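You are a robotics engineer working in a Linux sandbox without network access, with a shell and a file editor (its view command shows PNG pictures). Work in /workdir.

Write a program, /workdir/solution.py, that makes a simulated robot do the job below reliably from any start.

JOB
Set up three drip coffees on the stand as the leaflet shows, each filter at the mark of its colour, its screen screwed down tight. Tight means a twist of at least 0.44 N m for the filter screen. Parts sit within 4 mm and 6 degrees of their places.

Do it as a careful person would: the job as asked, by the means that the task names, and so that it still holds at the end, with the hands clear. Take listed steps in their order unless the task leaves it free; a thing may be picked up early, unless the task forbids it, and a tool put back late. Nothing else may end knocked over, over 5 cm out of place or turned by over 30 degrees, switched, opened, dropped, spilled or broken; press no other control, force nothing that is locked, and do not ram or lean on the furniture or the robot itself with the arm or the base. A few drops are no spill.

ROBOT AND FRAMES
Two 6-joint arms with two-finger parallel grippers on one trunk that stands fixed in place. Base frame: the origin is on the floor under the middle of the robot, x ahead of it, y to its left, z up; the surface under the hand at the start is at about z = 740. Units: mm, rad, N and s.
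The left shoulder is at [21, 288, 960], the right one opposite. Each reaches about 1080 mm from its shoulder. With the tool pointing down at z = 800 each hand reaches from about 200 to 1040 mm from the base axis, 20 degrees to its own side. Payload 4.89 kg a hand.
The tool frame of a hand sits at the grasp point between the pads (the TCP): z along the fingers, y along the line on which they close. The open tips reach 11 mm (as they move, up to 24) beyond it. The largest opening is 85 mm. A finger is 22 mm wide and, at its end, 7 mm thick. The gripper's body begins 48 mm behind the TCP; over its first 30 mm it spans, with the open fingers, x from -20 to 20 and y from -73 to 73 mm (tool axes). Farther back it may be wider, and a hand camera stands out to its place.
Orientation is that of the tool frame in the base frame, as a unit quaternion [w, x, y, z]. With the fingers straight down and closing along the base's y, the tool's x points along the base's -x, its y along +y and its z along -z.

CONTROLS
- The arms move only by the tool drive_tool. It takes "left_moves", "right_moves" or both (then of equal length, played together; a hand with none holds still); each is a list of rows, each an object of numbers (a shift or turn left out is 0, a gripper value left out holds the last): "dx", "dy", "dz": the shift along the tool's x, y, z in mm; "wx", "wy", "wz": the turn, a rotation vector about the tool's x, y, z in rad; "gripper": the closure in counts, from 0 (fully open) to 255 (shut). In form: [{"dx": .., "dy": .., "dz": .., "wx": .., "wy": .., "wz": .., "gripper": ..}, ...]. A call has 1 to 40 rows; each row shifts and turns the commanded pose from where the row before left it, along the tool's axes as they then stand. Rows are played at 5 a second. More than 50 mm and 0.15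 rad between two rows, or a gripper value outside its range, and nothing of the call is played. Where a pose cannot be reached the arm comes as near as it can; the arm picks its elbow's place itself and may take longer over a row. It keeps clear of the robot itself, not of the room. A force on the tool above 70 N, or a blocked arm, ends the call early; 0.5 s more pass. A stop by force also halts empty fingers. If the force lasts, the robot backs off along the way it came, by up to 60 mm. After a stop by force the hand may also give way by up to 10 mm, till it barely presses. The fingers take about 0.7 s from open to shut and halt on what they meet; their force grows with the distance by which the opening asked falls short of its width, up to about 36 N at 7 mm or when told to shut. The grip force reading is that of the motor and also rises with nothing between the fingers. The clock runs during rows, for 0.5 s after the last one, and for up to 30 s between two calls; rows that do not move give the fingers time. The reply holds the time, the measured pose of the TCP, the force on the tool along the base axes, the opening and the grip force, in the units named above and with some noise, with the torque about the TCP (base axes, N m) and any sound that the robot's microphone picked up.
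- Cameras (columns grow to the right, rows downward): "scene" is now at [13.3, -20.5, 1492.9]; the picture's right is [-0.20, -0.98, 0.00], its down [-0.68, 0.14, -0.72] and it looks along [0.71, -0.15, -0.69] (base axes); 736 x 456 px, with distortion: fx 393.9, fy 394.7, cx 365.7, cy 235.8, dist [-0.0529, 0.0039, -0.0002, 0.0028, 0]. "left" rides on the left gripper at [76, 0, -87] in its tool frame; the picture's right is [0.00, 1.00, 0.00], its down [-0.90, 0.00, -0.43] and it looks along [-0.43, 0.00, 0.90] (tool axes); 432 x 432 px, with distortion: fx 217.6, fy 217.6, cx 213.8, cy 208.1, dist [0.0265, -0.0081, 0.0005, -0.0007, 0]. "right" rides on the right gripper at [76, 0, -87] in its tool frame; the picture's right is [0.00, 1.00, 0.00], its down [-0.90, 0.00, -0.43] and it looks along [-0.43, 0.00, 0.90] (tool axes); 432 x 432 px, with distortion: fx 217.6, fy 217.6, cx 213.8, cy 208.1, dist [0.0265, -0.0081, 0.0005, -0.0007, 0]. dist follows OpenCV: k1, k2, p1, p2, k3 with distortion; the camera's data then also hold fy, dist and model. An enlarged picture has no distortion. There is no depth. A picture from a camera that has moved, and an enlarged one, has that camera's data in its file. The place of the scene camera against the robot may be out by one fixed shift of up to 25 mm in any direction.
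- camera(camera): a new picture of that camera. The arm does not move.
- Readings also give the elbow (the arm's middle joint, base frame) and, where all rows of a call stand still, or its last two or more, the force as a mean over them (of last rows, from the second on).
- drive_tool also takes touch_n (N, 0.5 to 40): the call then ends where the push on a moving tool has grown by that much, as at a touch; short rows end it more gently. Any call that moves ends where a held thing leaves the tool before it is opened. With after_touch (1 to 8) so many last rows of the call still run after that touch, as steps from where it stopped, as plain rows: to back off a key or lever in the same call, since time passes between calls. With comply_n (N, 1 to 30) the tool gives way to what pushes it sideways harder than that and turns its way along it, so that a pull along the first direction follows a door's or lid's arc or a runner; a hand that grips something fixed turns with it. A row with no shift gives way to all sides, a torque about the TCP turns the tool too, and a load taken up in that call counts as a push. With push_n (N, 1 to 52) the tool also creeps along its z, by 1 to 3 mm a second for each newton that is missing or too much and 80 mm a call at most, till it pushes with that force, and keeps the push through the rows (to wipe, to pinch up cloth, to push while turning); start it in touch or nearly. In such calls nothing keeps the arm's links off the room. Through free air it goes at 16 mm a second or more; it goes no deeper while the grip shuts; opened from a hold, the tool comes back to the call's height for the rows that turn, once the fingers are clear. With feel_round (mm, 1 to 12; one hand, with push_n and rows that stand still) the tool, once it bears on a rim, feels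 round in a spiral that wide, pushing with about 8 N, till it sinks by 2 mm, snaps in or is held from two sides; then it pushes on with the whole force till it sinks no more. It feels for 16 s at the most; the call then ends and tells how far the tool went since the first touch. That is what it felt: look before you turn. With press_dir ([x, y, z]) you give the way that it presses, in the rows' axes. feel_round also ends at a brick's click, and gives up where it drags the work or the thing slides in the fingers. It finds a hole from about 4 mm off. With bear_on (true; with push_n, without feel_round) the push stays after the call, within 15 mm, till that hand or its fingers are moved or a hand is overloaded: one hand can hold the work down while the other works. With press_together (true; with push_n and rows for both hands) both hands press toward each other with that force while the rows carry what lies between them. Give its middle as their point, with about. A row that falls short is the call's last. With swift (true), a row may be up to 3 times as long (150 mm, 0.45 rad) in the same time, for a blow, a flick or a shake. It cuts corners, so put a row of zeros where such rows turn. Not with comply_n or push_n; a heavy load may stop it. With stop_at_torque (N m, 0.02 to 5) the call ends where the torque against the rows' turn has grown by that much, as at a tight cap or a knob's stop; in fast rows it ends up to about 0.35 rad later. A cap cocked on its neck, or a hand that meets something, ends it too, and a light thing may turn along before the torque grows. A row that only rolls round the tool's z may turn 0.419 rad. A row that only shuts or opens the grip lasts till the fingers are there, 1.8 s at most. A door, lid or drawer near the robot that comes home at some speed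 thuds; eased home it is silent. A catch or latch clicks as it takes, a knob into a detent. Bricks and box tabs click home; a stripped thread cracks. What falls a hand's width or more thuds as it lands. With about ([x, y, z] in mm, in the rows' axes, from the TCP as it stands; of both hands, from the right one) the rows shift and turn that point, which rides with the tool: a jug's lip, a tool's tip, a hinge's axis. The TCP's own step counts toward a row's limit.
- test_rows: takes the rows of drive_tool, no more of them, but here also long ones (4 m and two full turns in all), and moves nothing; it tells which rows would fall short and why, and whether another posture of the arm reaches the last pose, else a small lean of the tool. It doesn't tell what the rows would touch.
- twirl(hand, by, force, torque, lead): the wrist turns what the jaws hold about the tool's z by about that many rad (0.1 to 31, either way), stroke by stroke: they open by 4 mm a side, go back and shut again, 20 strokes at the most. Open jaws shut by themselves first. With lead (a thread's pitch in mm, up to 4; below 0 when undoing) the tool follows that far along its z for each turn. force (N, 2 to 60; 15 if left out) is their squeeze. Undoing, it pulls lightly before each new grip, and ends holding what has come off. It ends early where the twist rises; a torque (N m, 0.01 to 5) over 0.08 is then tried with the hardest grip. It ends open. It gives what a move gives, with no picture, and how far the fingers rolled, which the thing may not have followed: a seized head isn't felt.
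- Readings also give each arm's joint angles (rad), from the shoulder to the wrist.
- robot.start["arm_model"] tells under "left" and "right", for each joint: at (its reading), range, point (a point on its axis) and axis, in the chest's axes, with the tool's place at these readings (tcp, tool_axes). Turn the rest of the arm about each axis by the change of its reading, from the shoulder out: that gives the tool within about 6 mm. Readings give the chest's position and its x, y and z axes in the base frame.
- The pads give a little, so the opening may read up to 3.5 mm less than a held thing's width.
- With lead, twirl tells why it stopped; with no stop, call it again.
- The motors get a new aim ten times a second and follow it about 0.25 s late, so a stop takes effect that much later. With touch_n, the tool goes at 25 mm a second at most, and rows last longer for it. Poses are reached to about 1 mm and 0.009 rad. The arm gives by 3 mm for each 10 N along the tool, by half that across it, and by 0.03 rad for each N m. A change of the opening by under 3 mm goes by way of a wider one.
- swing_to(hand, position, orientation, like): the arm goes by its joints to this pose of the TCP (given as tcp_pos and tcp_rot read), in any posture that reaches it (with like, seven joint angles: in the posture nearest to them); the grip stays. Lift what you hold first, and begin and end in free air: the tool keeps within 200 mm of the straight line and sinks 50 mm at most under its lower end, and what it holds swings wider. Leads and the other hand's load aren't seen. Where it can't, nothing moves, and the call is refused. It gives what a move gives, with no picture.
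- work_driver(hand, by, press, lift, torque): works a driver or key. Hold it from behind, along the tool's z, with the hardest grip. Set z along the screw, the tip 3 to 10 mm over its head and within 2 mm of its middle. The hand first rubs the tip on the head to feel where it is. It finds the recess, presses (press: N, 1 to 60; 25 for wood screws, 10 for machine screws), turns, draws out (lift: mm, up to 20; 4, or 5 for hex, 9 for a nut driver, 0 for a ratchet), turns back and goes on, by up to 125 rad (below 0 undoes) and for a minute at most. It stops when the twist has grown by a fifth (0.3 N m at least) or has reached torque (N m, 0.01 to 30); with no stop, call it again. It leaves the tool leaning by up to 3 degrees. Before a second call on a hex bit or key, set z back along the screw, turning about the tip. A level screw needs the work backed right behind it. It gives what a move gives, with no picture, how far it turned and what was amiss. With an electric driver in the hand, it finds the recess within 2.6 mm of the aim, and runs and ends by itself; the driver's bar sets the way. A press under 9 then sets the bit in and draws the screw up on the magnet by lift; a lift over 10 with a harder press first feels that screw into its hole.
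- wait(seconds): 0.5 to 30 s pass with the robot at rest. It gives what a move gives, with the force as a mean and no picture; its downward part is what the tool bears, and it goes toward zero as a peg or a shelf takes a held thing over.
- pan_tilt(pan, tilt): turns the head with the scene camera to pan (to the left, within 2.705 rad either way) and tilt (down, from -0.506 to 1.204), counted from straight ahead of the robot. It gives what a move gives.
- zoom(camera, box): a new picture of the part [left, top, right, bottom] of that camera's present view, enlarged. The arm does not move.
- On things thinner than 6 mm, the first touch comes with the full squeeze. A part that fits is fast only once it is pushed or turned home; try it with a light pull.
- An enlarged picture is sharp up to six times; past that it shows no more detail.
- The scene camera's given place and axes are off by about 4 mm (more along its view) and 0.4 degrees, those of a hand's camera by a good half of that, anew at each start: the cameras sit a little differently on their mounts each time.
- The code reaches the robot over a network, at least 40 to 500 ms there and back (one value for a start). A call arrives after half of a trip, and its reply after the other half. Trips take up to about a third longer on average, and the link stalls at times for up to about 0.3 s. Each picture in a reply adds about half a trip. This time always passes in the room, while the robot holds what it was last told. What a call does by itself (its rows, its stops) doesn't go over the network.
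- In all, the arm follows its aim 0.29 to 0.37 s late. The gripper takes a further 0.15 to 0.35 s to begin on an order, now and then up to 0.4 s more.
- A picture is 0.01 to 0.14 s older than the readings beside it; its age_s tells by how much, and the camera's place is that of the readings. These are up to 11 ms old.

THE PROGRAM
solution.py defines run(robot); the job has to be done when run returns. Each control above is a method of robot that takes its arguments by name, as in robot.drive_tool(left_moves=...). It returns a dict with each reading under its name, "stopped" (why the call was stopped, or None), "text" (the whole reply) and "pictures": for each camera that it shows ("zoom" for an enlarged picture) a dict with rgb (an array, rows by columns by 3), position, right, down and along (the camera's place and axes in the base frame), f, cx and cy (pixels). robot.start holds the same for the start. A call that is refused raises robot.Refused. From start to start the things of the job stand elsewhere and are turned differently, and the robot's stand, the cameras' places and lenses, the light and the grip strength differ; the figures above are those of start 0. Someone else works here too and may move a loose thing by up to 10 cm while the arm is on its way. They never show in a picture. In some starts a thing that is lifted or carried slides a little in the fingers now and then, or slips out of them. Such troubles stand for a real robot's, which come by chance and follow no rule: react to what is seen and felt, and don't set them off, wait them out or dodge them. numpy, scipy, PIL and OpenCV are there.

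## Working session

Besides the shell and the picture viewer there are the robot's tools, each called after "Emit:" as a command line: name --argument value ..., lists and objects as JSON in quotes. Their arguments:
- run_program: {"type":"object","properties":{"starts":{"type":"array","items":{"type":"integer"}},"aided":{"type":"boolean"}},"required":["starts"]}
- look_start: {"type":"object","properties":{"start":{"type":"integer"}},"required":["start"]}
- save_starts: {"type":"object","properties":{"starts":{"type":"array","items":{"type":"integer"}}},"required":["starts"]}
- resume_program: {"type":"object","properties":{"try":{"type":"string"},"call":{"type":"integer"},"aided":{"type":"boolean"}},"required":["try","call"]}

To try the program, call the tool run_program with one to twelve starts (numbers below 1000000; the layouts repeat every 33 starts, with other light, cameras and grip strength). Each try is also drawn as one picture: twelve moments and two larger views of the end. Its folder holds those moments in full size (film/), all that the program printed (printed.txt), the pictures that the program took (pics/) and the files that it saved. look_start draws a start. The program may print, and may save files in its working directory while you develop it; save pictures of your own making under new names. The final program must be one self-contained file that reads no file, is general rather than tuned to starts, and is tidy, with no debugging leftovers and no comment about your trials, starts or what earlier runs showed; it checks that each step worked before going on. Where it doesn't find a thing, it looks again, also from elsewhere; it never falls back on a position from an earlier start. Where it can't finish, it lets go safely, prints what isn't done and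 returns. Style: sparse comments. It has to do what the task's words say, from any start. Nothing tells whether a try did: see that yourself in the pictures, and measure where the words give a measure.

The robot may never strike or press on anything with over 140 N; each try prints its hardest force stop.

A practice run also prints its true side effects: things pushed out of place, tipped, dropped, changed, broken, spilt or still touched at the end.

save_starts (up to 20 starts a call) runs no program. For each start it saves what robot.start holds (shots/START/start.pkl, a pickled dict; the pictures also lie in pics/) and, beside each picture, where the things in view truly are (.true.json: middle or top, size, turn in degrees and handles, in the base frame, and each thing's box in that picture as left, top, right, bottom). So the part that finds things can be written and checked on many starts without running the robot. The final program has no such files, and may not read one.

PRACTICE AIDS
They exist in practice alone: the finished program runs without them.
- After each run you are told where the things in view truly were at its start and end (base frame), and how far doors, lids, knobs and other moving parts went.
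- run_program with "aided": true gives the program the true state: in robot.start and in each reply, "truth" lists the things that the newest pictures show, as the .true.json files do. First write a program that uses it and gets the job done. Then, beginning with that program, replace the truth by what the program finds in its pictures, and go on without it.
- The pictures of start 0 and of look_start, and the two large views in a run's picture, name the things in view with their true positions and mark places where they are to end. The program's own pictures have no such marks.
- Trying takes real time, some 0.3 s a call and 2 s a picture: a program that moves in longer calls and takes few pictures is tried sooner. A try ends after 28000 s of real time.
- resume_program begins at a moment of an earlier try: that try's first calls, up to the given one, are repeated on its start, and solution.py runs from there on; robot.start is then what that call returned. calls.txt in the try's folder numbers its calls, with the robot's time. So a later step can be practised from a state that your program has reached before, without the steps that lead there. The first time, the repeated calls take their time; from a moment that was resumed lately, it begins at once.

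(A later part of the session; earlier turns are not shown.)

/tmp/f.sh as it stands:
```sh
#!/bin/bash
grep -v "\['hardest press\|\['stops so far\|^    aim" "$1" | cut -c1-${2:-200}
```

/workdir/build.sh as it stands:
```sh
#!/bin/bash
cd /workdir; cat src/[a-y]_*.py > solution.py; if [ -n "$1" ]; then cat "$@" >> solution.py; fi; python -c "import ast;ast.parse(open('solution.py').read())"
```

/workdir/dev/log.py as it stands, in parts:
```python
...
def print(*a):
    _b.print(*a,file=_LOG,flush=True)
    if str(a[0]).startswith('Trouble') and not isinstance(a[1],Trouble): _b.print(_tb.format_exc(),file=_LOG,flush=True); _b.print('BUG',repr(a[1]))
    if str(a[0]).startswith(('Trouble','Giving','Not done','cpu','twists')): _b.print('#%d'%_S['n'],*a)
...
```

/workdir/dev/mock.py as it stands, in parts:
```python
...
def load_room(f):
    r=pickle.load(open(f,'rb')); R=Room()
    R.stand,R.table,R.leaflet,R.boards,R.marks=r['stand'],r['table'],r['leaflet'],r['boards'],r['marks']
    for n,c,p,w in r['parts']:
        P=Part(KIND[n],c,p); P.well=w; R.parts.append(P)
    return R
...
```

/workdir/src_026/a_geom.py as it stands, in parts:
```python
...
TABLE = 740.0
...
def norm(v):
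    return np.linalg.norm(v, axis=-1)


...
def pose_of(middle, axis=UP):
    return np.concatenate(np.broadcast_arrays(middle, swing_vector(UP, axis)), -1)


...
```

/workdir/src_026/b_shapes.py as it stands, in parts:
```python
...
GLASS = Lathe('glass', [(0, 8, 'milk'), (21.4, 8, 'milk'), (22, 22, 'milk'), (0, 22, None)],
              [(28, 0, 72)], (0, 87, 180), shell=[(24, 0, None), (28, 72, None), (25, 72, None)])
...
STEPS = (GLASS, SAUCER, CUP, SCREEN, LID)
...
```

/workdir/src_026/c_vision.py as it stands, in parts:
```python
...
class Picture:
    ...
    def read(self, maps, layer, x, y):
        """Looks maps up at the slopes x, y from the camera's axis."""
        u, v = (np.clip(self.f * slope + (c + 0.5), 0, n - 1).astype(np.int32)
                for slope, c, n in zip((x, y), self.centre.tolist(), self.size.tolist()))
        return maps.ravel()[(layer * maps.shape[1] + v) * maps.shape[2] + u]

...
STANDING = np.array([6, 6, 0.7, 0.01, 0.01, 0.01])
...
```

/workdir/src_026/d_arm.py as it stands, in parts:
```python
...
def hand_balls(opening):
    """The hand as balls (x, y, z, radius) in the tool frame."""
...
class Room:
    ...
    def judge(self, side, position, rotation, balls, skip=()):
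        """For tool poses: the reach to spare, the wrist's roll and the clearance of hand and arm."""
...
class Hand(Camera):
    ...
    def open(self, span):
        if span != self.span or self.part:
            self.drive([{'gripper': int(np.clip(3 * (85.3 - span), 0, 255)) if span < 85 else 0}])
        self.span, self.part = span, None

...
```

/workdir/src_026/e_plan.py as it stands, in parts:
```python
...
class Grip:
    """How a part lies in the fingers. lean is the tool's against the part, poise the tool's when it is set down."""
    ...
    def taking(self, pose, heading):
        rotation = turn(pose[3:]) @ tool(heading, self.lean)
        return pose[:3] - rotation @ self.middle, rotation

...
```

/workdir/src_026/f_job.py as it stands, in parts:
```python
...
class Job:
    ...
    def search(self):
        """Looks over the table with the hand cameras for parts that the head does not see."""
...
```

```bash
cd /workdir && for s in 36 38 39 47 48 52; do echo "=== $s"; bash /tmp/f.sh runs/026_start$s/log.txt 230 | grep -B7 -A14 "^Trouble" | grep -v "loose \[" ; done
```

```text
=== 36
  427/ 759 #243 PICK blue cup [ 970. -379.  769.] right head 30 lean 10 
  #247 refine LOOSE blue cup 0.85 [ 969.3 -380.3  764.2] moved [-0.3 -0.5 -0.8] tilt 0.7 truth d=[-0.7 -0.3 -0.8] tilt 0
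  #247 refine LEVEL blue cup 0.84 [ 969.3 -380.3  764.2] moved [0. 0. 0.] tilt 0.6 truth d=[-0.7 -0.3 -0.8] tilt 0
    #249 feel right False short [ 0.4 -0.8  0.1] F [0.0, -0.5, -0.2]
    close right 56 True 53.5
  441/ 777 #251 PLACE blue cup [ 832.4 -165.   852. ] 2 head 45
    #252 STOP stopped in row 10 (right hand): the held thing left the tool; the commanded pose is now the measured one
Trouble: the right hand was stopped on its way
  #260 locate scene cup blue from [ 865. -260.  769.] 0.60 ([870.0, -260.5, 763.8], 'tilt 176') truth d=[ 15.   -4.5 -10.2] tilt 2
  #261 locate scene cup blue from [ 866. -259.  768.] 0.60 ([869.9, -260.5, 763.8], 'tilt 179') truth d=[ 14.9  -4.5 -10.2] tilt 2
  #262 locate scene cup blue from [ 892. -171.  780.] 0.30 ([891.9, -168.6, 779.6], 'tilt 122') truth d=[36.9 87.4  5.6] tilt 2
  #263 locate scene cup blue from [ 876. -190.  787.] 0.35 ([889.0, -171.0, 781.1], 'tilt 114') truth d=[34.  85.   7.1] tilt 2
  #264 locate scene cup blue from [ 922. -168.  774.] 0.26 ([909.5, -177.0, 780.0], 'tilt 119') truth d=[54.5 79.   6. ] tilt 2
  451/ 872 #264 stand [824.8  -69.97   4.71] ['red', 'gold', 'blue'] table [ 6.0845e+02 -7.3160e+01  1.0000e-02] leaflet [1023.07, -91.95, -0.1] boards [[814.73, 244.25, 0.02], [818.59, -386.51, 0.0]] missing [] mount [ 0.3  7.3 1
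  truth []
  451/ 872 #264 SEARCH
  451/ 872 #264 REVIEW
  #266 refine STANDING red cup 0.92 [834.   25.3 851.5] moved [ 1.5  0.4 -0.5] tilt 0.3 truth d=[ 1.   0.3 -0.5] tilt 0
  #266 refine LOOSE red cup 0.93 [834.2  25.2 851.2] moved [ 1.7  0.3 -0.8] tilt 0.5 truth d=[ 1.2  0.2 -0.8] tilt 0
  #269 refine STANDING gold cup 0.89 [833.2 -69.4 852.2] moved [0.  0.7 0.2] tilt 0.3 truth d=[0.2 0.6 0.2] tilt 0
  #269 refine LOOSE gold cup 0.88 [833.2 -69.6 852.4] moved [0.  0.5 0.4] tilt 0.2 truth d=[0.2 0.4 0.4] tilt 0
--
  #667 refine LOOSE gold lid 0.76 [ 688.6 -591.2  757.7] moved [-0.3  0.7 -1.9] tilt 0.2 truth d=[-0.4 -0.2 -0.3] tilt 0
  #667 refine LEVEL gold lid 0.77 [ 688.6 -591.1  757.6] moved [ 0.   0.1 -0.1] tilt 0.1 truth d=[-0.4 -0.1 -0.4] tilt 0
    #669 feel right False short [ 0.2 -0.1 -0.4] F [-0.1, 1.3, 0.3]
    close right 18 True 17.5
 1186/2286 #671 PLACE gold lid [833.2 -69.4 889. ] 1 head 330
    #672 ['heard: thud']
    #672 STOP stopped in row 15 (right hand): the held thing left the tool; the commanded pose is now the measured one
Trouble: the right hand was stopped on its way
  #680 locate scene lid gold from [ 744. -347.  763.] 0.75 ([742.8, -347.1, 763.9], 'tilt 0') truth d=[ 3.8 -2.1 -2.1] tilt 0
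  #681 locate scene lid gold from [ 745. -348.  762.] 0.74 ([743.0, -347.2, 763.7], 'tilt 0') truth d=[ 4.  -2.2 -2.3] tilt 0
  #682 locate scene lid gold from [920. -76. 766.] 0.24 ([910.7, -74.9, 766.8], 'tilt 159') truth d=[  76.7   90.1 -122.2] tilt 0
  #683 locate scene lid gold from [ 903. -101.  765.] 0.24 ([910.9, -75.8, 767.3], 'tilt 157') truth d=[  76.9   89.2 -121.7] tilt 0
  #684 locate scene lid gold from [906. -54. 769.] 0.27 ([909.9, -76.4, 767.8], 'tilt 156') truth d=[  75.9   88.6 -121.2] tilt 0
 1196/2356 #684 stand [824.8  -69.97   4.71] ['red', 'gold', 'blue'] table [ 6.0845e+02 -7.3160e+01  1.0000e-02] leaflet [1022.99, -91.97, -0.1] boards [[814.59, 244.24, 0.02], [822.52, -386.57, 0.0]] missing [] mount [ 0.3  7.3 1
  truth []
 1196/2356 #684 SEARCH
 1196/2356 #684 REVIEW
  #686 refine STANDING red lid 0.80 [834.3  24.1 889.4] moved [1.1 0.5 0.4] tilt 0.2 truth d=[1.3 0.1 0.4] tilt 0
  #686 refine LOOSE red lid 0.82 [834.   24.4 889.8] moved [0.8 0.7 0.8] tilt 1.0 truth d=[1.  0.4 0.8] tilt 0
  #689 refine STANDING blue lid 0.82 [ 833.7 -164.6  889. ] moved [ 0.8 -0.8  0. ] tilt 0.2 truth d=[-0.3  0.4 -0. ] tilt 0
  #689 refine LOOSE blue lid 0.85 [ 833.7 -164.6  889.1] moved [ 0.7 -0.8  0.1] tilt 0.9 truth d=[-0.3  0.4  0.1] tilt 0
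=== 38
  #700 refine HELD gold lid 0.61 [ 785.7 -121.2  920.7] moved [-0.2  0.2 -0.7] tilt 3.3 truth d=[-0.3 -1.2 -1.3] tilt 0
    held [ 2.2 -0.4 29.7] [ -3.1  -1.3 -57.2] open 17.9
    #705 feel right False short [ 0.  -0.7 -2.6] F [0.1, -0.6, 0.7]
    #710 feel right True short [0.6 1.1 5. ] F [0.2, -0.5, -1.1]
  #718 refine STANDING gold lid 0.80 [ 788.9 -123.5  889. ] moved [3.8 0.4 0. ] tilt 0.2 truth d=[-0.1 -0.5  0. ] tilt 0
  #718 refine LOOSE gold lid 0.81 [ 789.  -123.4  889.3] moved [3.9 0.5 0.3] tilt 0.4 truth d=[ 0.  -0.4  0.3] tilt 0
  NOT SEATED
Trouble: the gold lid may not sit right
 1169/2385 #725 stand [ 785.24 -114.52   -3.11] ['red', 'gold', 'blue'] table [641.67 -68.29   0.  ] leaflet [1082.67, -55.36, -0.01] boards [[868.59, 245.79, 0.0], [863.28, -386.54, 0.0]] missing [] mount [-5.4 -0.5  8.6]
  truth []
 1169/2385 #725 SEARCH
 1169/2385 #725 REVIEW
  #727 refine STANDING red lid 0.82 [ 880.  -118.2  888.9] moved [ 0.4  0.8 -0.1] tilt 0.2 truth d=[-0.  -0.2 -0.1] tilt 0
  #727 refine LOOSE red lid 0.84 [ 879.8 -118.2  889.1] moved [0.3 0.7 0.1] tilt 1.2 truth d=[-0.2 -0.2  0.1] tilt 0
  #729 refine STANDING gold lid 0.76 [ 789.2 -122.6  888.9] moved [ 4.1  1.3 -0.1] tilt 0.6 truth d=[ 0.2  0.4 -0.1] tilt 0
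  #729 refine LOOSE gold lid 0.79 [ 789.2 -122.7  888.8] moved [ 4.1  1.3 -0.2] tilt 1.3 truth d=[ 0.2  0.3 -0.2] tilt 0
  NOT SEATED
  #731 refine STANDING gold lid 0.79 [ 789.2 -123.6  888.5] moved [ 4.   0.4 -0.5] tilt 0.2 truth d=[ 0.2 -0.6 -0.5] tilt 0
  #731 refine LOOSE gold lid 0.82 [ 789.2 -123.9  888.1] moved [ 4.1  0.1 -0.9] tilt 0.2 truth d=[ 0.2 -0.9 -0.9] tilt 0
  NOT SEATED
  #733 refine STANDING gold lid 0.63 [ 788.6 -122.5  888.8] moved [ 3.4  1.4 -0.2] tilt 0.3 truth d=[-0.4  0.5 -0.2] tilt 0
=== 39
  181/ 340 #99 PICK glass [708.   9. 780.] right head 75 lean 0 
  #104 refine LOOSE glass 0.75 [712.9   8.8 775.8] moved [ 0.1 -0.1 -0.4] tilt 0.2 truth d=[-0.1 -0.2 -0.2] tilt 0
  #104 refine LEVEL glass 0.74 [712.9   8.9 775.9] moved [0. 0. 0.] tilt 0.2 truth d=[-0.1 -0.1 -0.1] tilt 0
    #106 feel right False short [-0.7  1.2  0.4] F [0.4, 0.1, -0.3]
    close right 56 True 55.3
  203/ 370 #108 PLACE glass [831.3 -70.7 788. ] 1 head 60
    #109 STOP stopped in row 7 (right hand): the held thing left the tool; the commanded pose is now the measured one
Trouble: the right hand was stopped on its way
  #117 locate scene glass tint from [835. -62. 796.] 0.41 ([840.7, -62.6, 791.2], 'tilt 66') truth d=[-5.3  0.4  4.2] tilt 68
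  #118 locate scene glass tint from [835. -62. 796.] 0.41 ([840.5, -62.6, 791.3], 'tilt 66') truth d=[-5.5  0.4  4.3] tilt 68
  #119 locate scene glass tint from [1014. -245.  784.] 0.31 ([1020.2, -255.6, 784.7], 'tilt 82') truth d=[187.2 -90.6  -3.3] tilt 0
  #120 locate scene glass tint from [776.  21. 795.] 0.48 ([829.2, 22.4, 790.3], 'tilt 1') truth d=[-3.8 -0.6  2.3] tilt 0
  #121 locate scene glass tint from [ 927. -645.  783.] 0.26 ([925.2, -644.2, 784.0], 'tilt 177') truth d=[  92.2 -479.2   -4. ] tilt 0
  212/ 472 #121 stand [823.32 -70.66   4.7 ] ['red', 'gold', 'blue'] table [592.77 -73.49   0.  ] leaflet [1018.2, -90.76, 0.08] boards [[814.51, 243.41, 0.01], [816.71, -386.6, 0.0]] missing [('glass', 'tint')] mount [-1.1 14.6  
  truth [('milk glass', [846.0, -63.0, 787.0], 68), ('blue filter lid', [679.0, -325.0, 764.0], 16)]
  212/ 472 #121 SEARCH
  #124 locate right glass tint from [844. -64. 791.] 0.45 ([845.8, -62.9, 788.0], 'tilt 67') truth d=[-0.2  0.1  1. ] tilt 68
  #125 locate right glass tint from [ 821. -105.  787.] 0.20 ([831.0, -102.7, 791.7], 'tilt 90') truth d=[-15.  -39.7   4.7] tilt 68
  #129 locate right glass tint from [ 622. -348.  771.] 0.19 ([626.1, -337.5, 775.1], 'tilt 87') truth d=[-206.9 -172.5  -12.9] tilt 0
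  #130 locate right glass tint from [ 622. -544.  773.] 0.17 ([623.4, -543.1, 776.3], 'tilt 87') truth d=[-209.6 -378.1  -11.7] tilt 0
  #133 locate right glass tint from [ 620. -353.  771.] 0.21 ([623.3, -334.8, 771.7], 'tilt 90') truth d=[-209.7 -169.8  -16.3] tilt 0
--
  399/ 767 #189 carry blue saucer cost 8.1 2
  399/ 767 #189 PICK blue saucer [939. 430. 754.] left head 60 lean 38 
  #195 refine LOOSE blue saucer 0.90 [943.9 431.7 751.7] moved [ 0.4 -0.3 -1. ] tilt 6.8 truth d=[-0.1 -1.3 -0.3] tilt 7
  #195 refine LEVEL blue saucer 0.77 [944.  432.  750.4] moved [ 0.   0.3 -1.2] tilt 1.2 truth d=[-0.  -1.  -1.6] tilt 7
    #200 feel left False short [-0.1  0.5 -0.7] F [0.2, 0.0, -0.8]
    close left 80 True 79.1
    #202 STOP stopped in row 4 (left hand): the held thing left the tool; the commanded pose is now the measured one
Trouble: the left hand was stopped
  #210 locate scene saucer blue from [936. 431. 754.] 0.76 ([941.0, 432.6, 749.5], 'tilt 7') truth d=[-0.  -1.4 -2.5] tilt 7
  #211 locate scene saucer blue from [952. 439. 755.] 0.77 ([941.1, 432.6, 749.6], 'tilt 7') truth d=[ 0.1 -1.4 -2.4] tilt 7
  432/ 889 #211 stand [825.57 -70.08   4.71] ['red', 'gold', 'blue'] table [592.77 -73.49   0.  ] leaflet [1018.28, -90.52, 0.08] boards [[814.44, 243.57, 0.01], [816.71, -386.61, 0.0]] missing [] mount [-1.1 14.6  1.4]
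  truth [('blue filter lid', [679.0, -325.0, 764.0], 16)]
  432/ 889 #211 SEARCH
  432/ 889 #211 REVIEW
  #213 refine STANDING glass 0.88 [834.4  23.  788. ] moved [-1.4 -0.2  0. ] tilt 0.3 truth d=[1.4 0.  0. ] tilt 0
  #213 refine LOOSE glass 0.88 [834.4  23.  788. ] moved [-1.4 -0.2  0. ] tilt 0.4 truth d=[1.4 0.  0. ] tilt 0
  #216 refine STANDING glass 0.84 [833.9 -69.2 787.7] moved [ 0.2  0.8 -0.3] tilt 0.2 truth d=[ 0.9 -0.2 -0.3] tilt 0
  #216 refine LOOSE glass 0.86 [833.9 -69.2 787.6] moved [ 0.2  0.8 -0.4] tilt 0.2 truth d=[ 0.9 -0.2 -0.4] tilt 0
  #218 refine STANDING glass 0.79 [ 833.6 -164.2  787.4] moved [-2.8 -0.3 -0.6] tilt 0.1 truth d=[ 0.6  0.8 -0.6] tilt 0
  #218 refine LOOSE glass 0.80 [ 833.6 -164.2  787.3] moved [-2.7 -0.2 -0.7] tilt 0.2 truth d=[ 0.6  0.8 -0.7] tilt 0
  480/ 910 #218 stand [825.57 -70.08   4.71] ['red', 'gold', 'blue'] table [592.77 -73.49   0.  ] leaflet [1018.28, -90.52, 0.08] boards [[814.44, 243.57, 0.01], [816.71, -386.61, 0.0]] missing [] mount [-1.1 14.6  1.4]
=== 47
  #170 refine HELD gold saucer 0.86 [ 834.3 -120.6  849.7] moved [-0.4  0.2  0.1] tilt 0.6 truth d=[0.3 0.4 0.7] tilt 1
    held [-0.2  0.   9.9] [ -0.7  -0.5 -57.3] open 79.8
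    #176 feel right True short [-0.3  1.   5.4] F [-0.8, -0.3, 1.5]
  #184 refine STANDING gold saucer 0.92 [ 833.  -119.8  826.7] moved [-0.2  0.6  0.2] tilt 0.1 truth d=[ 1.   0.2 -0.3] tilt 0
  #184 refine LOOSE gold saucer 0.92 [ 833.  -119.8  826.8] moved [-0.2  0.6  0.3] tilt 0.3 truth d=[ 1.   0.2 -0.2] tilt 0
  341/ 598 #184 carry blue saucer cost 10.5 2
  341/ 598 #184 PICK blue saucer [720. 288. 753.] right head 345 lean 30 
Trouble: the right hand did not get there
  364/ 643 #194 stand [ 825.03 -120.12    4.71] ['red', 'gold', 'blue'] table [ 593.55 -123.58    0.  ] leaflet [1016.9, -88.52, -0.01] boards [[789.95, 195.34, 0.0], [817.14, -436.19, 0.0]] missing [] mount [ 1.5 12.8  8.2]
  truth []
  364/ 643 #194 SEARCH
  364/ 643 #194 REVIEW
  #197 refine STANDING red saucer 0.90 [832.2 -25.2 826.7] moved [-0.6  0.8  0.2] tilt 0.1 truth d=[ 0.2  0.8 -0.3] tilt 0
  #197 refine LOOSE red saucer 0.90 [832.1 -25.2 826.7] moved [-0.6  0.9  0.2] tilt 0.3 truth d=[ 0.1  0.8 -0.3] tilt 0
  #199 refine STANDING gold saucer 0.92 [ 832.6 -119.3  826.9] moved [-0.4  0.5  0.4] tilt 0.1 truth d=[ 0.6  0.7 -0.1] tilt 0
  #199 refine LOOSE gold saucer 0.92 [ 832.6 -119.4  827. ] moved [-0.4  0.5  0.5] tilt 0.1 truth d=[ 0.6  0.6 -0. ] tilt 0
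  #201 refine STANDING glass 0.81 [ 833.9 -213.5  787.7] moved [ 1.   1.  -0.3] tilt 0.3 truth d=[ 0.9  0.5 -0.3] tilt 0
  #201 refine LOOSE glass 0.81 [ 833.9 -213.5  787.7] moved [ 1.   1.  -0.3] tilt 0.3 truth d=[ 0.9  0.5 -0.3] tilt 0
  386/ 668 #201 stand [ 825.03 -120.12    4.71] ['red', 'gold', 'blue'] table [ 593.55 -123.58    0.  ] leaflet [1016.9, -88.52, -0.01] boards [[789.95, 195.34, 0.0], [817.14, -436.19, 0.0]] missing [] mount [ 1.5 12.8  8.2]
  truth []
=== 48
  #313 refine LOOSE blue cup 0.88 [ 832.9 -163.5  851.9] moved [-1.4 -0.7 -0.1] tilt 0.2 truth d=[ 0.9 -0.5 -0.1] tilt 0
  668/1063 #313 carry screen cost 4.6 0
  668/1063 #313 PICK screen [ 805. -410.  768.] right head 30 lean 10 
  #317 refine LOOSE screen 0.93 [ 804.5 -411.8  769.5] moved [0.2 0.1 0.9] tilt 0.4 truth d=[ 0.5 -0.8  0.5] tilt 0
  #317 refine LEVEL screen 0.93 [ 804.5 -411.7  769.5] moved [0. 0. 0.] tilt 0.3 truth d=[ 0.5 -0.7  0.5] tilt 0
    #319 feel right False short [-1.1 -0.4 -0.9] F [-0.2, 0.2, 0.8]
    close right 16 False 0.0
Trouble: the fingers missed the screen
  695/1107 #328 stand [824.09 -70.13   4.71] ['red', 'gold', 'blue'] table [ 5.932e+02 -6.633e+01 -1.000e-02] leaflet [984.46, -73.83, 0.0] boards [[820.05, 245.71, 0.01], [813.69, -384.55, -0.01]] missing [] mount [-9.8 12.7  4.2
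  truth [('red filter lid', [678.0, -383.0, 763.0], 15)]
  695/1107 #328 SEARCH
  695/1107 #328 REVIEW
  #330 refine STANDING red cup 0.89 [832.9  23.8 851.6] moved [ 0.5  0.4 -0.4] tilt 0.2 truth d=[ 0.9 -0.2 -0.4] tilt 0
  #330 refine LOOSE red cup 0.90 [832.9  23.8 851.5] moved [ 0.6  0.4 -0.5] tilt 0.3 truth d=[ 0.9 -0.2 -0.5] tilt 0
  #334 refine STANDING gold cup 0.76 [832.6 -71.2 852.3] moved [0.4 0.  0.3] tilt 0.4 truth d=[ 0.6 -0.2  0.3] tilt 0
  #334 refine LOOSE gold cup 0.79 [833.5 -70.5 851.2] moved [ 1.2  0.6 -0.8] tilt 0.9 truth d=[ 1.5  0.5 -0.8] tilt 0
  #336 refine STANDING blue cup 0.91 [ 832.8 -163.6  851.6] moved [ 0.  -0.1 -0.4] tilt 0.4 truth d=[ 0.8 -0.6 -0.4] tilt 0
  #336 refine LOOSE blue cup 0.91 [ 832.9 -163.6  851.5] moved [ 0.1 -0.1 -0.5] tilt 0.4 truth d=[ 0.9 -0.6 -0.5] tilt 0
  724/1137 #336 stand [824.09 -70.13   4.71] ['red', 'gold', 'blue'] table [ 5.932e+02 -6.633e+01 -1.000e-02] leaflet [984.46, -73.83, 0.0] boards [[820.05, 245.71, 0.01], [813.69, -384.55, -0.01]] missing [] mount [-9.8 12.7  4.2
  truth [('red filter lid', [678.0, -383.0, 763.0], 15)]
=== 52
  485/ 812 #243 PICK blue cup [ 904. -449.  770.] right head 285 lean 0 
  #247 refine LOOSE blue cup 0.84 [ 905.9 -447.3  772.7] moved [-0.1 -0.4  0.6] tilt 0.3 truth d=[-0.1 -0.3 -0.3] tilt 0
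  #247 refine LEVEL blue cup 0.83 [ 905.9 -447.4  772.8] moved [ 0.  -0.1  0.1] tilt 0.2 truth d=[-0.1 -0.4 -0.2] tilt 0
    #249 feel right False short [1.7 0.7 0.5] F [0.0, 0.0, 0.3]
    close right 56 True 55.4
  501/ 832 #251 PLACE blue cup [ 832.5 -165.   852. ] 2 head 300
    #252 STOP stopped in row 8 (right hand): the held thing left the tool; the commanded pose is now the measured one
Trouble: the right hand was stopped on its way
  #260 locate scene cup blue from [ 887. -392.  767.] 0.71 ([889.6, -393.9, 763.4], 'tilt 179') truth d=[ 9.6 -7.9 -9.6] tilt 0
  #261 locate scene cup blue from [ 887. -392.  766.] 0.71 ([889.7, -393.9, 763.3], 'tilt 179') truth d=[ 9.7 -7.9 -9.7] tilt 0
  #262 locate scene cup blue from [ 891. -170.  780.] 0.34 ([890.1, -171.1, 780.0], 'tilt 118') truth d=[  57.1 -100.1  -72. ] tilt 0
  #263 locate scene cup blue from [ 872. -191.  787.] 0.30 ([849.7, -173.5, 811.7], 'tilt 129') truth d=[  16.7 -102.5  -40.3] tilt 0
  #264 locate scene cup blue from [ 912. -198.  773.] 0.40 ([888.3, -173.0, 779.8], 'tilt 113') truth d=[  55.3 -102.   -72.2] tilt 0
  510/ 929 #264 stand [824.48 -70.94   4.71] ['red', 'gold', 'blue'] table [ 5.9366e+02 -6.8210e+01 -1.0000e-02] leaflet [1016.21, -32.79, -0.1] boards [[818.69, 245.39, -0.01], [813.14, -387.01, -0.01]] missing [] mount [-13.8   
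  truth [('blue filter lid', [680.0, -274.0, 764.0], 17)]
  510/ 929 #264 SEARCH
  510/ 929 #264 REVIEW
  #266 refine STANDING red cup 0.91 [832.6  22.9 851.6] moved [ 0.2 -0.3 -0.4] tilt 0.3 truth d=[ 0.6 -1.1 -0.4] tilt 0
  #266 refine LOOSE red cup 0.92 [832.6  22.9 851.5] moved [ 0.2 -0.3 -0.5] tilt 0.4 truth d=[ 0.6 -1.1 -0.5] tilt 0
  #270 refine STANDING gold cup 0.89 [833.6 -71.1 851.7] moved [ 0.4  0.1 -0.3] tilt 0.3 truth d=[ 0.6 -0.1 -0.3] tilt 0
  #270 refine LOOSE gold cup 0.90 [833.6 -71.1 851.8] moved [ 0.4  0.  -0.2] tilt 0.4 truth d=[ 0.6 -0.1 -0.2] tilt 0
```

```bash
cd /workdir && bash /tmp/f.sh runs/026_start38/log.txt 230 | grep -n "" | sed -n '/PLACE gold lid/,+12p' | head -30; grep -n "cup 0\.\|PLACE.*\(cup\|lid\)" runs/026_start38/log.txt | grep -v "LOOSE\|HELD\|LEVEL" | cut -c1-200; echo; for s in 36 52; do bash /tmp/f.sh runs/026_start$s/log.txt 230 | grep -A32 "#264 REVIEW" | tail -24| grep -v "loose \["; done; cat dev/t11.py; cat dev/mock.py
```

```text
351: 1134/2311 #694 PLACE gold lid [ 787.1 -123.2  889. ] 1 head 75
352:  #696 refine HELD gold lid 0.61 [ 774.1 -164.2  949.1] moved [-0.1 -0.1  0. ] tilt 2.4 truth d=[-0.9 -0.2  0.1] tilt 1
353:    held [ 2.1 -0.1 29. ] [ -2.   -0.8 -57.3] open 17.9
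354:  #697 refine STANDING cup 0.87 [ 785.1 -124.   852.5] moved [-2.  -0.8  0.5] tilt 0.1 truth d=[0.1 0.  0.5] tilt 0
355:  #697 refine LOOSE cup 0.88 [ 785.1 -124.   852.6] moved [-2.  -0.8  0.6] tilt 0.1 truth d=[0.1 0.  0.6] tilt 0
356:  #700 refine HELD gold lid 0.61 [ 785.7 -121.2  920.7] moved [-0.2  0.2 -0.7] tilt 3.3 truth d=[-0.3 -1.2 -1.3] tilt 0
357:    held [ 2.2 -0.4 29.7] [ -3.1  -1.3 -57.2] open 17.9
358:    #705 feel right False short [ 0.  -0.7 -2.6] F [0.1, -0.6, 0.7]
359:    #710 feel right True short [0.6 1.1 5. ] F [0.2, -0.5, -1.1]
360:  #718 refine STANDING gold lid 0.80 [ 788.9 -123.5  889. ] moved [3.8 0.4 0. ] tilt 0.2 truth d=[-0.1 -0.5  0. ] tilt 0
361:  #718 refine LOOSE gold lid 0.81 [ 789.  -123.4  889.3] moved [3.9 0.5 0.3] tilt 0.4 truth d=[ 0.  -0.4  0.3] tilt 0
362:  NOT SEATED
363:Trouble: the gold lid may not sit right
140:  435/ 762 #241 PLACE red cup [ 879.7 -119.4  852. ] 0 head 315
152:  #266 refine STANDING red cup 0.84 [ 880.9 -120.6  852. ] moved [ 1.7 -0.3  0. ] tilt 0.2 truth d=[-1.1  0.4  0. ] tilt 0
160:  481/ 844 #274 PLACE gold cup [ 785.7 -121.8  852. ] 1 head 315
178:  #304 refine STANDING gold cup 0.83 [ 785.9 -123.1  852.1] moved [ 0.5 -0.5  0.1] tilt 0.2 truth d=[-1.1 -0.1  0.1] tilt 0
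186:  532/ 932 #313 PLACE blue cup [ 692.1 -125.9  852. ] 2 head 315
198:  #330 refine STANDING blue cup 0.88 [ 692.4 -126.2  852.2] moved [0.8 0.4 0.2] tilt 0.2 truth d=[-0.6 -0.2  0.2] tilt 0
209:  #341 refine STANDING red cup 0.88 [ 881.5 -120.9  852.6] moved [ 0.7 -0.4  0.6] tilt 0.6 truth d=[-0.5  0.1  0.6] tilt 0
273:  #461 refine STANDING gold cup 0.92 [ 787.1 -123.2  852.3] moved [ 1.2 -0.1  0.3] tilt 0.1 truth d=[ 0.1 -0.2  0.3] tilt 0
332:  #562 refine STANDING blue cup 0.88 [ 693.5 -126.1  852.3] moved [1.1 0.1 0.3] tilt 0.2 truth d=[-0.5 -0.1  0.3] tilt 0
387: 1079/2222 #651 PLACE red lid [ 881.5 -120.9  889. ] 0 head 90
390:  #654 refine STANDING cup 0.91 [ 879.6 -120.7  852.3] moved [-2.   0.3  0.3] tilt 0.1 truth d=[-0.4  0.3  0.3] tilt 0
413: 1134/2311 #694 PLACE gold lid [ 787.1 -123.2  889. ] 1 head 75
416:  #697 refine STANDING cup 0.87 [ 785.1 -124.   852.5] moved [-2.  -0.8  0.5] tilt 0.1 truth d=[0.1 0.  0.5] tilt 0
453: 1210/2443 #741 PLACE blue lid [ 693.5 -126.1  889. ] 2 head 60
456:  #744 refine STANDING cup 0.94 [ 692.8 -127.7  852.6] moved [-0.8 -1.6  0.6] tilt 0.1 truth d=[-0.2  0.3  0.6] tilt 0

  498/ 892 #271 PUT_RIGHT
  498/ 894 #271 carry blue cup cost 50.9 None
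  498/ 894 #271 PICK blue cup [ 870. -260.  764.] right head 345 lean -130 broad
  #273 refine LOOSE blue cup 0.43 [ 864.4 -251.3  764. ] moved [-5.7  9.1  0.2] tilt 166.9 truth d=[  9.4   4.7 -10. ] tilt 2
  #273 refine LEVEL blue cup 0.71 [ 856.  -255.8  773.4] moved [-8.3 -4.4  9.4] tilt 1.4 truth d=[ 1.   0.2 -0.6] tilt 2
  #274 locate right cup blue from [ 870. -260.  764.] 0.90 ([855.9, -255.7, 773.4], 'tilt 2') truth d=[ 0.9  0.3 -0.6] tilt 2
  replan
  508/ 912 #274 carry blue cup cost 5.6 2
  508/ 912 #274 PICK blue cup [ 856. -256.  773.] right head 150 lean 0 
  #277 refine LOOSE blue cup 0.79 [ 855.9 -256.8  773. ] moved [-0.1  0.2  1. ] tilt 1.8 truth d=[ 0.9 -0.8 -1. ] tilt 2
  #277 refine LEVEL blue cup 0.78 [ 856.1 -256.9  772.8] moved [ 0.2  0.  -0.1] tilt 1.4 truth d=[ 1.1 -0.9 -1.2] tilt 2
    #279 feel right False short [-0.2 -1.   0. ] F [-0.2, 0.1, 0.7]
    close right 56 True 54.7
  526/ 937 #281 PLACE blue cup [ 832.6 -164.9  852. ] 2 head 135
  #283 refine HELD blue cup 0.78 [ 856.1 -191.6  924.1] moved [-0.1 -0.3  0.7] tilt 0.6 truth d=[ 0.1 -0.6 -0.9] tilt 1
    held [ 0.1 -0.2 19.4] [ -0.6   0.1 -57.3] open 54.7
  #284 refine STANDING blue saucer 0.82 [ 832.7 -164.9  827. ] moved [0.1 0.  0.5] tilt 0.4 truth d=[-0.3  0.1 -0. ] tilt 0
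  #284 refine LOOSE blue saucer 0.82 [ 832.6 -164.8  827.2] moved [0.  0.1 0.7] tilt 2.1 truth d=[-0.4  0.2  0.2] tilt 0
  #286 refine HELD blue cup 0.77 [ 832.4 -164.4  876.3] moved [-0.2  0.1 -0.1] tilt 0.8 truth d=[ 0.4 -0.4 -0.7] tilt 1
    held [ 0.4 -0.3 19.5] [ -0.7   0.  -57.3] open 54.7
    #288 feel right False short [1.1 0.2 0.3] F [0.2, -0.1, -1.2]
    #291 feel right True short [-0.1 -0.1  4.9] F [0.1, -0.4, 0.2]
  #295 refine STANDING blue cup 0.87 [ 832.1 -163.6  851.7] moved [-0.6  1.3 -0.3] tilt 0.4 truth d=[ 0.1 -0.6 -0.3] tilt 0
  565/ 953 #273 PUT_RIGHT
  565/ 955 #273 carry blue cup cost 47.1 None
  565/ 955 #273 PICK blue cup [ 890. -394.  763.] right head 195 lean -138 broad
  #275 refine LOOSE blue cup 0.39 [ 881.1 -386.2  766.4] moved [-8.5  7.7  3.1] tilt 172.3 truth d=[ 1.1 -0.2 -6.6] tilt 0
  #275 refine LEVEL blue cup 0.81 [ 880.3 -385.8  772.6] moved [-0.8  0.4  6.2] tilt 0.5 truth d=[ 0.3  0.2 -0.4] tilt 0
  #276 locate right cup blue from [ 890. -394.  763.] 0.87 ([880.3, -385.8, 772.5], 'tilt 1') truth d=[ 0.3  0.2 -0.5] tilt 0
  replan
  574/ 970 #276 carry blue cup cost 3.7 2
  574/ 970 #276 PICK blue cup [ 880. -386.  773.] right head 60 lean 0 
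  #279 refine LOOSE blue cup 0.81 [ 879.6 -387.5  772. ] moved [ 0.1 -0.1  1. ] tilt 0.9 truth d=[-0.4 -1.5 -1. ] tilt 0
  #279 refine LEVEL blue cup 0.80 [ 879.9 -387.2  772.4] moved [0.3 0.3 0.4] tilt 0.4 truth d=[-0.1 -1.2 -0.6] tilt 0
    #281 feel right False short [-0.1  1.4  0. ] F [0.3, 0.0, 0.0]
    close right 56 True 55.9
  591/ 992 #283 PLACE blue cup [ 832.2 -165.   852. ] 2 head 75
  #285 refine HELD blue cup 0.79 [ 824.3 -201.7  923.6] moved [ 0.1 -1.1 -0.3] tilt 0.9 truth d=[ 0.3 -1.7 -0.4] tilt 0
    held [-1.3  0.4 20.3] [  0.6   0.2 -57.3] open 55.9
  #286 refine STANDING blue saucer 0.83 [ 832.2 -165.2  827. ] moved [ 0.  -0.2  0.5] tilt 0.2 truth d=[ 0.2 -0.2  0. ] tilt 0
  #286 refine LOOSE blue saucer 0.85 [ 832.2 -165.2  827.2] moved [ 0.  -0.2  0.7] tilt 0.8 truth d=[ 0.2 -0.2  0.2] tilt 0
  #288 refine HELD blue cup 0.83 [ 833.3 -167.1  875.8] moved [0.6 0.2 0.3] tilt 0.5 truth d=[ 0.3 -2.1 -0.2] tilt 1
    held [-0.9  0.9 20. ] [  0.6   0.5 -57.3] open 55.9
    #295 feel right False short [0.  0.1 1. ] F [0.0, 0.0, -0.7]
    #298 feel right True short [ 0.  -0.2  4.4] F [-0.1, 0.5, -0.5]
  #306 refine STANDING blue cup 0.90 [ 831.7 -164.2  851.5] moved [-0.5  1.  -0.5] tilt 0.4 truth d=[ 0.7 -1.2 -0.5] tilt 0
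import sys; sys.path.insert(0,'/workdir/dev')
from mock import *
import ds2
from PIL import Image
np.set_printoptions(suppress=True,precision=1,linewidth=200)
def part(name):
    w=name.split(); return Part(KIND[w[-1]],w[0] if len(w)>1 else 'tint',None)
def draw(im,P,shape,pose,col):
    _,(fr,),(pts,_,_,_)=next(shape.views(P.eye,pose[None]))
    for u,v in P.project(pose[:3]+pts@fr.T): cv2.circle(im,(int(u*1.5),int(v*1.5)),1,col,-1)
if __name__=='__main__':
    run=sys.argv[1]; ns=[int(a) for a in sys.argv[2:]]; ims=[]
    for it in ds2.items('/workdir/runs/%s/'%run):
        if it['n'] in ns:
            ns.remove(it['n'])
            sh=ds2.shot(it['file']); P=Picture(sh,it['mount']); p=part(it['name']); im=cv2.resize(sh['rgb'],None,fx=1.5,fy=1.5)
            ims.append(im.copy())
            draw(im,P,p.shape,pose_of(it['est']),(255,0,255)); draw(im,P,p.shape,pose_of(it['truth']),(0,255,0)); ims.append(im)
            print(it['n'],it['file'],it['score'],P.edge_match(p.shape,np.array([pose_of(it['est']),pose_of(it['truth'])]),0.5),P.paint_match(p.shape,np.array([pose_of(it['est']),pose_of(it['truth'])])))
    Image.fromarray(np.concatenate([np.concatenate(ims[i:i+2],1) for i in range(0,len(ims),2)])).save('/tmp/v.png')
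"""Kinematic mock: checks the planner on true layouts without the simulator."""
import sys,pickle,json,time,glob
sys.path.insert(0,'/workdir')
import numpy as np
src=''.join(open(f).read() for f in sorted(glob.glob('/workdir/src/[a-y]_*.py')))
exec(compile(src,'sol','exec'))
KIND={'glass':GLASS,'saucer':SAUCER,'cup':CUP,'screen':SCREEN,'lid':LID}
def load_room(f):
    r=pickle.load(open(f,'rb')); R=Room()
    R.stand,R.table,R.leaflet,R.boards,R.marks=r['stand'],r['table'],r['leaflet'],r['boards'],r['marks']
    for n,c,p,w in r['parts']:
        P=Part(KIND[n],c,p); P.well=w; R.parts.append(P)
    return R
class Bot:
    Refused=RuntimeError
    def __init__(s):
        s.start=pickle.load(open('/workdir/shots/3/start.pkl','rb')); s.rows=0; s.calls=0
        s.p={k:PARKED[k].copy() for k in SIDES}; s.R={k:tool(np.pi) for k in SIDES}
        s.start.update(s.rd())
    def rd(s):
        d={'stopped':None,'t':s.rows*.2+s.calls*.9}
        for k in SIDES:
            d[k+'_tcp_pos']=s.p[k].tolist(); d[k+'_tcp_rot']=np.roll(Rotation.from_matrix(s.R[k]).as_quat(),1).tolist(); d[k+'_wrist_torque']=[0,0,0]
        return d
    def drive_tool(s,**kw):
        s.calls+=1
        for k in SIDES:
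            for r in kw.get(k+'_moves',[]):
                d=np.array([r.get(a,0) for a in('dx','dy','dz')],float); w=np.array([r.get(a,0) for a in('wx','wy','wz')],float)
                assert norm(d)<=50 and (norm(w)<=.15 or (norm(w[:2])==0 and norm(w)<=.419)),r
                s.p[k]=s.p[k]+s.R[k]@d; s.R[k]=s.R[k]@turn(w); s.rows+=1
                sp,ro,_=posture(k,s.p[k],s.R[k])
                if sp<-0.5: print('   !! out of reach',k,np.round(s.p[k]),round(float(sp),1))
        return s.rd()
```

```bash
cd /workdir && ./build.sh && cat > dev/reach.py <<'E'
import sys; sys.path.insert(0,'/workdir/dev')
from mock import *
r=load_room('runs/026_start51/room1.pkl')
print([(str(p),np.round(p.pose[:3])) for p in r.parts if p.shape is GLASS], r.table)
r.parts=[]; r.boards=[]
for shape in STEPS:
  for side,y in (('left',295),):
    out=[]
    for lean in (30,45,52,58,64,70,76,82,88):
        g=Grip(shape,np.radians(lean),False); best=0; gp=None
        for x in range(1000,1300,2):
            pose=pose_of(np.array([x,y,TABLE+shape.height/2]))
            p,R=g.taking(pose,np.radians(np.arange(-40,41,2.5)))
            sp,roll,gap=r.judge(side,p,R,hand_balls(g.opening))
            if sp.max()>3: best=x; gp=gap[np.argmax(sp)]; hd=np.arange(-40,41,2.5)[np.argmax(sp)]
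        out.append('%d:%d(gap %.0f,h %d)'%(lean,best,gp,hd))
    print(shape.name,*out)
E
python dev/reach.py
```

```text
[('glass', array([1187.,  292.,  781.])), ('glass', array([ 880., -161.,  788.])), ('glass', array([849.,  23., 788.]))] [ 6.59212921e+02 -7.21104880e+01  7.40000016e+02 -3.13280885e-09
 -7.44011178e-09 -5.21393064e-04]Traceback (most recent call last):
  File "/workdir/dev/reach.py", line 16, in <module>
    out.append('%d:%d(gap %.0f,h %d)'%(lean,best,gp,hd))
               ~~~~~~~~~~~~~~~~~~~~~~^~~~~~~~~~~~~~~~~~
TypeError: must be real number, not NoneType
```

```bash
cd /workdir && sed -n '/PLACE gold lid/,+16p' runs/026_start38/log.txt | cut -c1-200 | head -20; sed -n '700,719p' runs/026_start38/calls.txt; python - <<'E'
import glob,re,numpy as np
# residual of the last nudge and calls spent on it
rows=[]
for f in glob.glob('/workdir/runs/02[56]*/log.txt'):
    L=open(f).read().split('\n')
    for i,l in enumerate(L):
        m=re.match(r'\s+#(\d+) feel \w+ True',l)
        if m and L[i+1].startswith('    aim') and 'STANDING' in L[i+2]:
            m2=re.match(r'\s+#(\d+) refine STANDING (.*?) \d\.\d\d \[.*?\] moved \[(.*?)\]',L[i+2])
            a=np.array([float(x) for x in re.search(r'\[(.*)\]',L[i+1])[1].split()])
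            mv=np.array([float(x) for x in m2[3].split()])[:2]
            rows.append((int(m2[1])-int(m[1])-3,np.linalg.norm(a),np.linalg.norm(mv),m2[2].split()[-1]))
import collections
for k in range(6):
    r=[x for x in rows if x[0]==k]
    if r: print(k,len(r),'resid rms %.2f max %.2f'%(np.sqrt(np.mean([x[1]**2 for x in r])),max(x[1] for x in r)),'moved rms %.2f max %.2f'%(np.sqrt(np.mean([x[2]**2 for x in r])),max(x[2] for x in r)))
print(sorted([(round(x[2],1),x[3],x[0],round(x[1],1)) for x in rows])[-12:])
E
sed -i 's/best=0; gp=None/best=0; gp=0; hd=0/' dev/reach.py; python dev/reach.py
```

```text
 1134/2311 #694 PLACE gold lid [ 787.1 -123.2  889. ] 1 head 75
  #696 refine HELD gold lid 0.61 [ 774.1 -164.2  949.1] moved [-0.1 -0.1  0. ] tilt 2.4 truth d=[-0.9 -0.2  0.1] tilt 1
    held [ 2.1 -0.1 29. ] [ -2.   -0.8 -57.3] open 17.9
  #697 refine STANDING cup 0.87 [ 785.1 -124.   852.5] moved [-2.  -0.8  0.5] tilt 0.1 truth d=[0.1 0.  0.5] tilt 0
  #697 refine LOOSE cup 0.88 [ 785.1 -124.   852.6] moved [-2.  -0.8  0.6] tilt 0.1 truth d=[0.1 0.  0.6] tilt 0
  #700 refine HELD gold lid 0.61 [ 785.7 -121.2  920.7] moved [-0.2  0.2 -0.7] tilt 3.3 truth d=[-0.3 -1.2 -1.3] tilt 0
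    held [ 2.2 -0.4 29.7] [ -3.1  -1.3 -57.2] open 17.9
    aim [0.06 0.31]
    #705 feel right False short [ 0.  -0.7 -2.6] F [0.1, -0.6, 0.7]
    aim [ 0.01 -0.29]
    #710 feel right True short [0.6 1.1 5. ] F [0.2, -0.5, -1.1]
    aim [0.54 0.28]
  #718 refine STANDING gold lid 0.80 [ 788.9 -123.5  889. ] moved [3.8 0.4 0. ] tilt 0.2 truth d=[-0.1 -0.5  0. ] tilt 0
  #718 refine LOOSE gold lid 0.81 [ 789.  -123.4  889.3] moved [3.9 0.5 0.3] tilt 0.4 truth d=[ 0.  -0.4  0.3] tilt 0
  NOT SEATED
Trouble: the gold lid may not sit right
 1169/2385 #725 stand [ 785.24 -114.52   -3.11] ['red', 'gold', 'blue'] table [641.67 -68.29   0.  ] leaflet [1082.67, -55.36, -0.01] boards [[868.59, 245.79, 0.0], [863.28, -386.54, 0.0]] missing [] 
700 1140.7 s zoom
701 1142.8 s drive_tool
702 1143.9 s drive_tool
703 1144.9 s drive_tool
704 1146.0 s drive_tool
705 1147.5 s drive_tool
706 1148.5 s drive_tool
707 1149.6 s drive_tool
708 1150.7 s drive_tool
709 1151.7 s drive_tool
710 1153.8 s drive_tool
711 1154.8 s drive_tool
712 1155.9 s drive_tool
713 1157.0 s drive_tool
714 1158.0 s drive_tool
715 1159.1 s drive_tool
716 1160.4 s drive_tool
717 1162.1 s drive_tool
718 1162.2 s zoom
719 1166.8 s drive_tool
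0 29 resid rms 0.25 max 0.35 moved rms 0.75 max 1.58
1 41 resid rms 0.24 max 0.34 moved rms 0.97 max 1.96
2 35 resid rms 0.26 max 0.35 moved rms 1.06 max 2.16
3 15 resid rms 0.25 max 0.33 moved rms 1.06 max 1.84
4 14 resid rms 0.25 max 0.33 moved rms 1.07 max 2.41
5 143 resid rms 0.72 max 1.97 moved rms 1.14 max 3.82
[(np.float64(1.9), 'cup', 5, np.float64(0.6)), (np.float64(1.9), 'lid', 5, np.float64(0.7)), (np.float64(2.0), 'cup', 5, np.float64(0.5)), (np.float64(2.0), 'cup', 5, np.float64(0.5)), (np.float64(2.0), 'cup', 5, np.float64(0.6)), (np.float64(2.0), 'lid', 1, np.float64(0.3)), (np.float64(2.2), 'cup', 2, np.float64(0.3)), (np.float64(2.2), 'cup', 5, np.float64(0.6)), (np.float64(2.2), 'cup', 5, np.float64(0.7)), (np.float64(2.2), 'lid', 5, np.float64(0.7)), (np.float64(2.4), 'lid', 4, np.float64(0.3)), (np.float64(3.8), 'lid', 5, np.float64(0.6))]
[('glass', array([1187.,  292.,  781.])), ('glass', array([ 880., -161.,  788.])), ('glass', array([849.,  23., 788.]))] [ 6.59212921e+02 -7.21104880e+01  7.40000016e+02 -3.13280885e-09
 -7.44011178e-09 -5.21393064e-04]
glass 30:1088(gap 25,h -10) 45:1124(gap 25,h -12) 52:1134(gap 20,h -15) 58:1138(gap 15,h -15) 64:1136(gap 2,h -17) 70:1128(gap -67,h -22) 76:1112(gap -155,h -27) 82:1070(gap -240,h -40) 88:0(gap 0,h 0)
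saucer 30:1084(gap 25,h -10) 45:1116(gap 24,h -12) 52:1122(gap 21,h -15) 58:1126(gap -15,h -15) 64:1122(gap -98,h -17) 70:1112(gap -182,h -22) 76:1096(gap -268,h -27) 82:1054(gap -351,h -40) 88:0(gap 0,h 0)
cup 30:1088(gap 25,h -10) 45:1122(gap 25,h -12) 52:1132(gap 20,h -15) 58:1136(gap 15,h -15) 64:1134(gap -32,h -17) 70:1124(gap -118,h -22) 76:1108(gap -206,h -27) 82:1066(gap -291,h -40) 88:0(gap 0,h 0)
screen 30:1090(gap 25,h -10) 45:1126(gap 25,h -12) 52:1136(gap 25,h -12) 58:1140(gap 14,h -15) 64:1140(gap -10,h -17) 70:1130(gap -97,h -22) 76:1114(gap -186,h -27) 82:1070(gap -273,h -40) 88:0(gap 0,h 0)
lid 30:1090(gap 25,h -10) 45:1126(gap 25,h -12) 52:1136(gap 25,h -12) 58:1140(gap 14,h -15) 64:1138(gap -29,h -17) 70:1128(gap -116,h -22) 76:1112(gap -205,h -27) 82:1068(gap -292,h -40) 88:0(gap 0,h 0)
```

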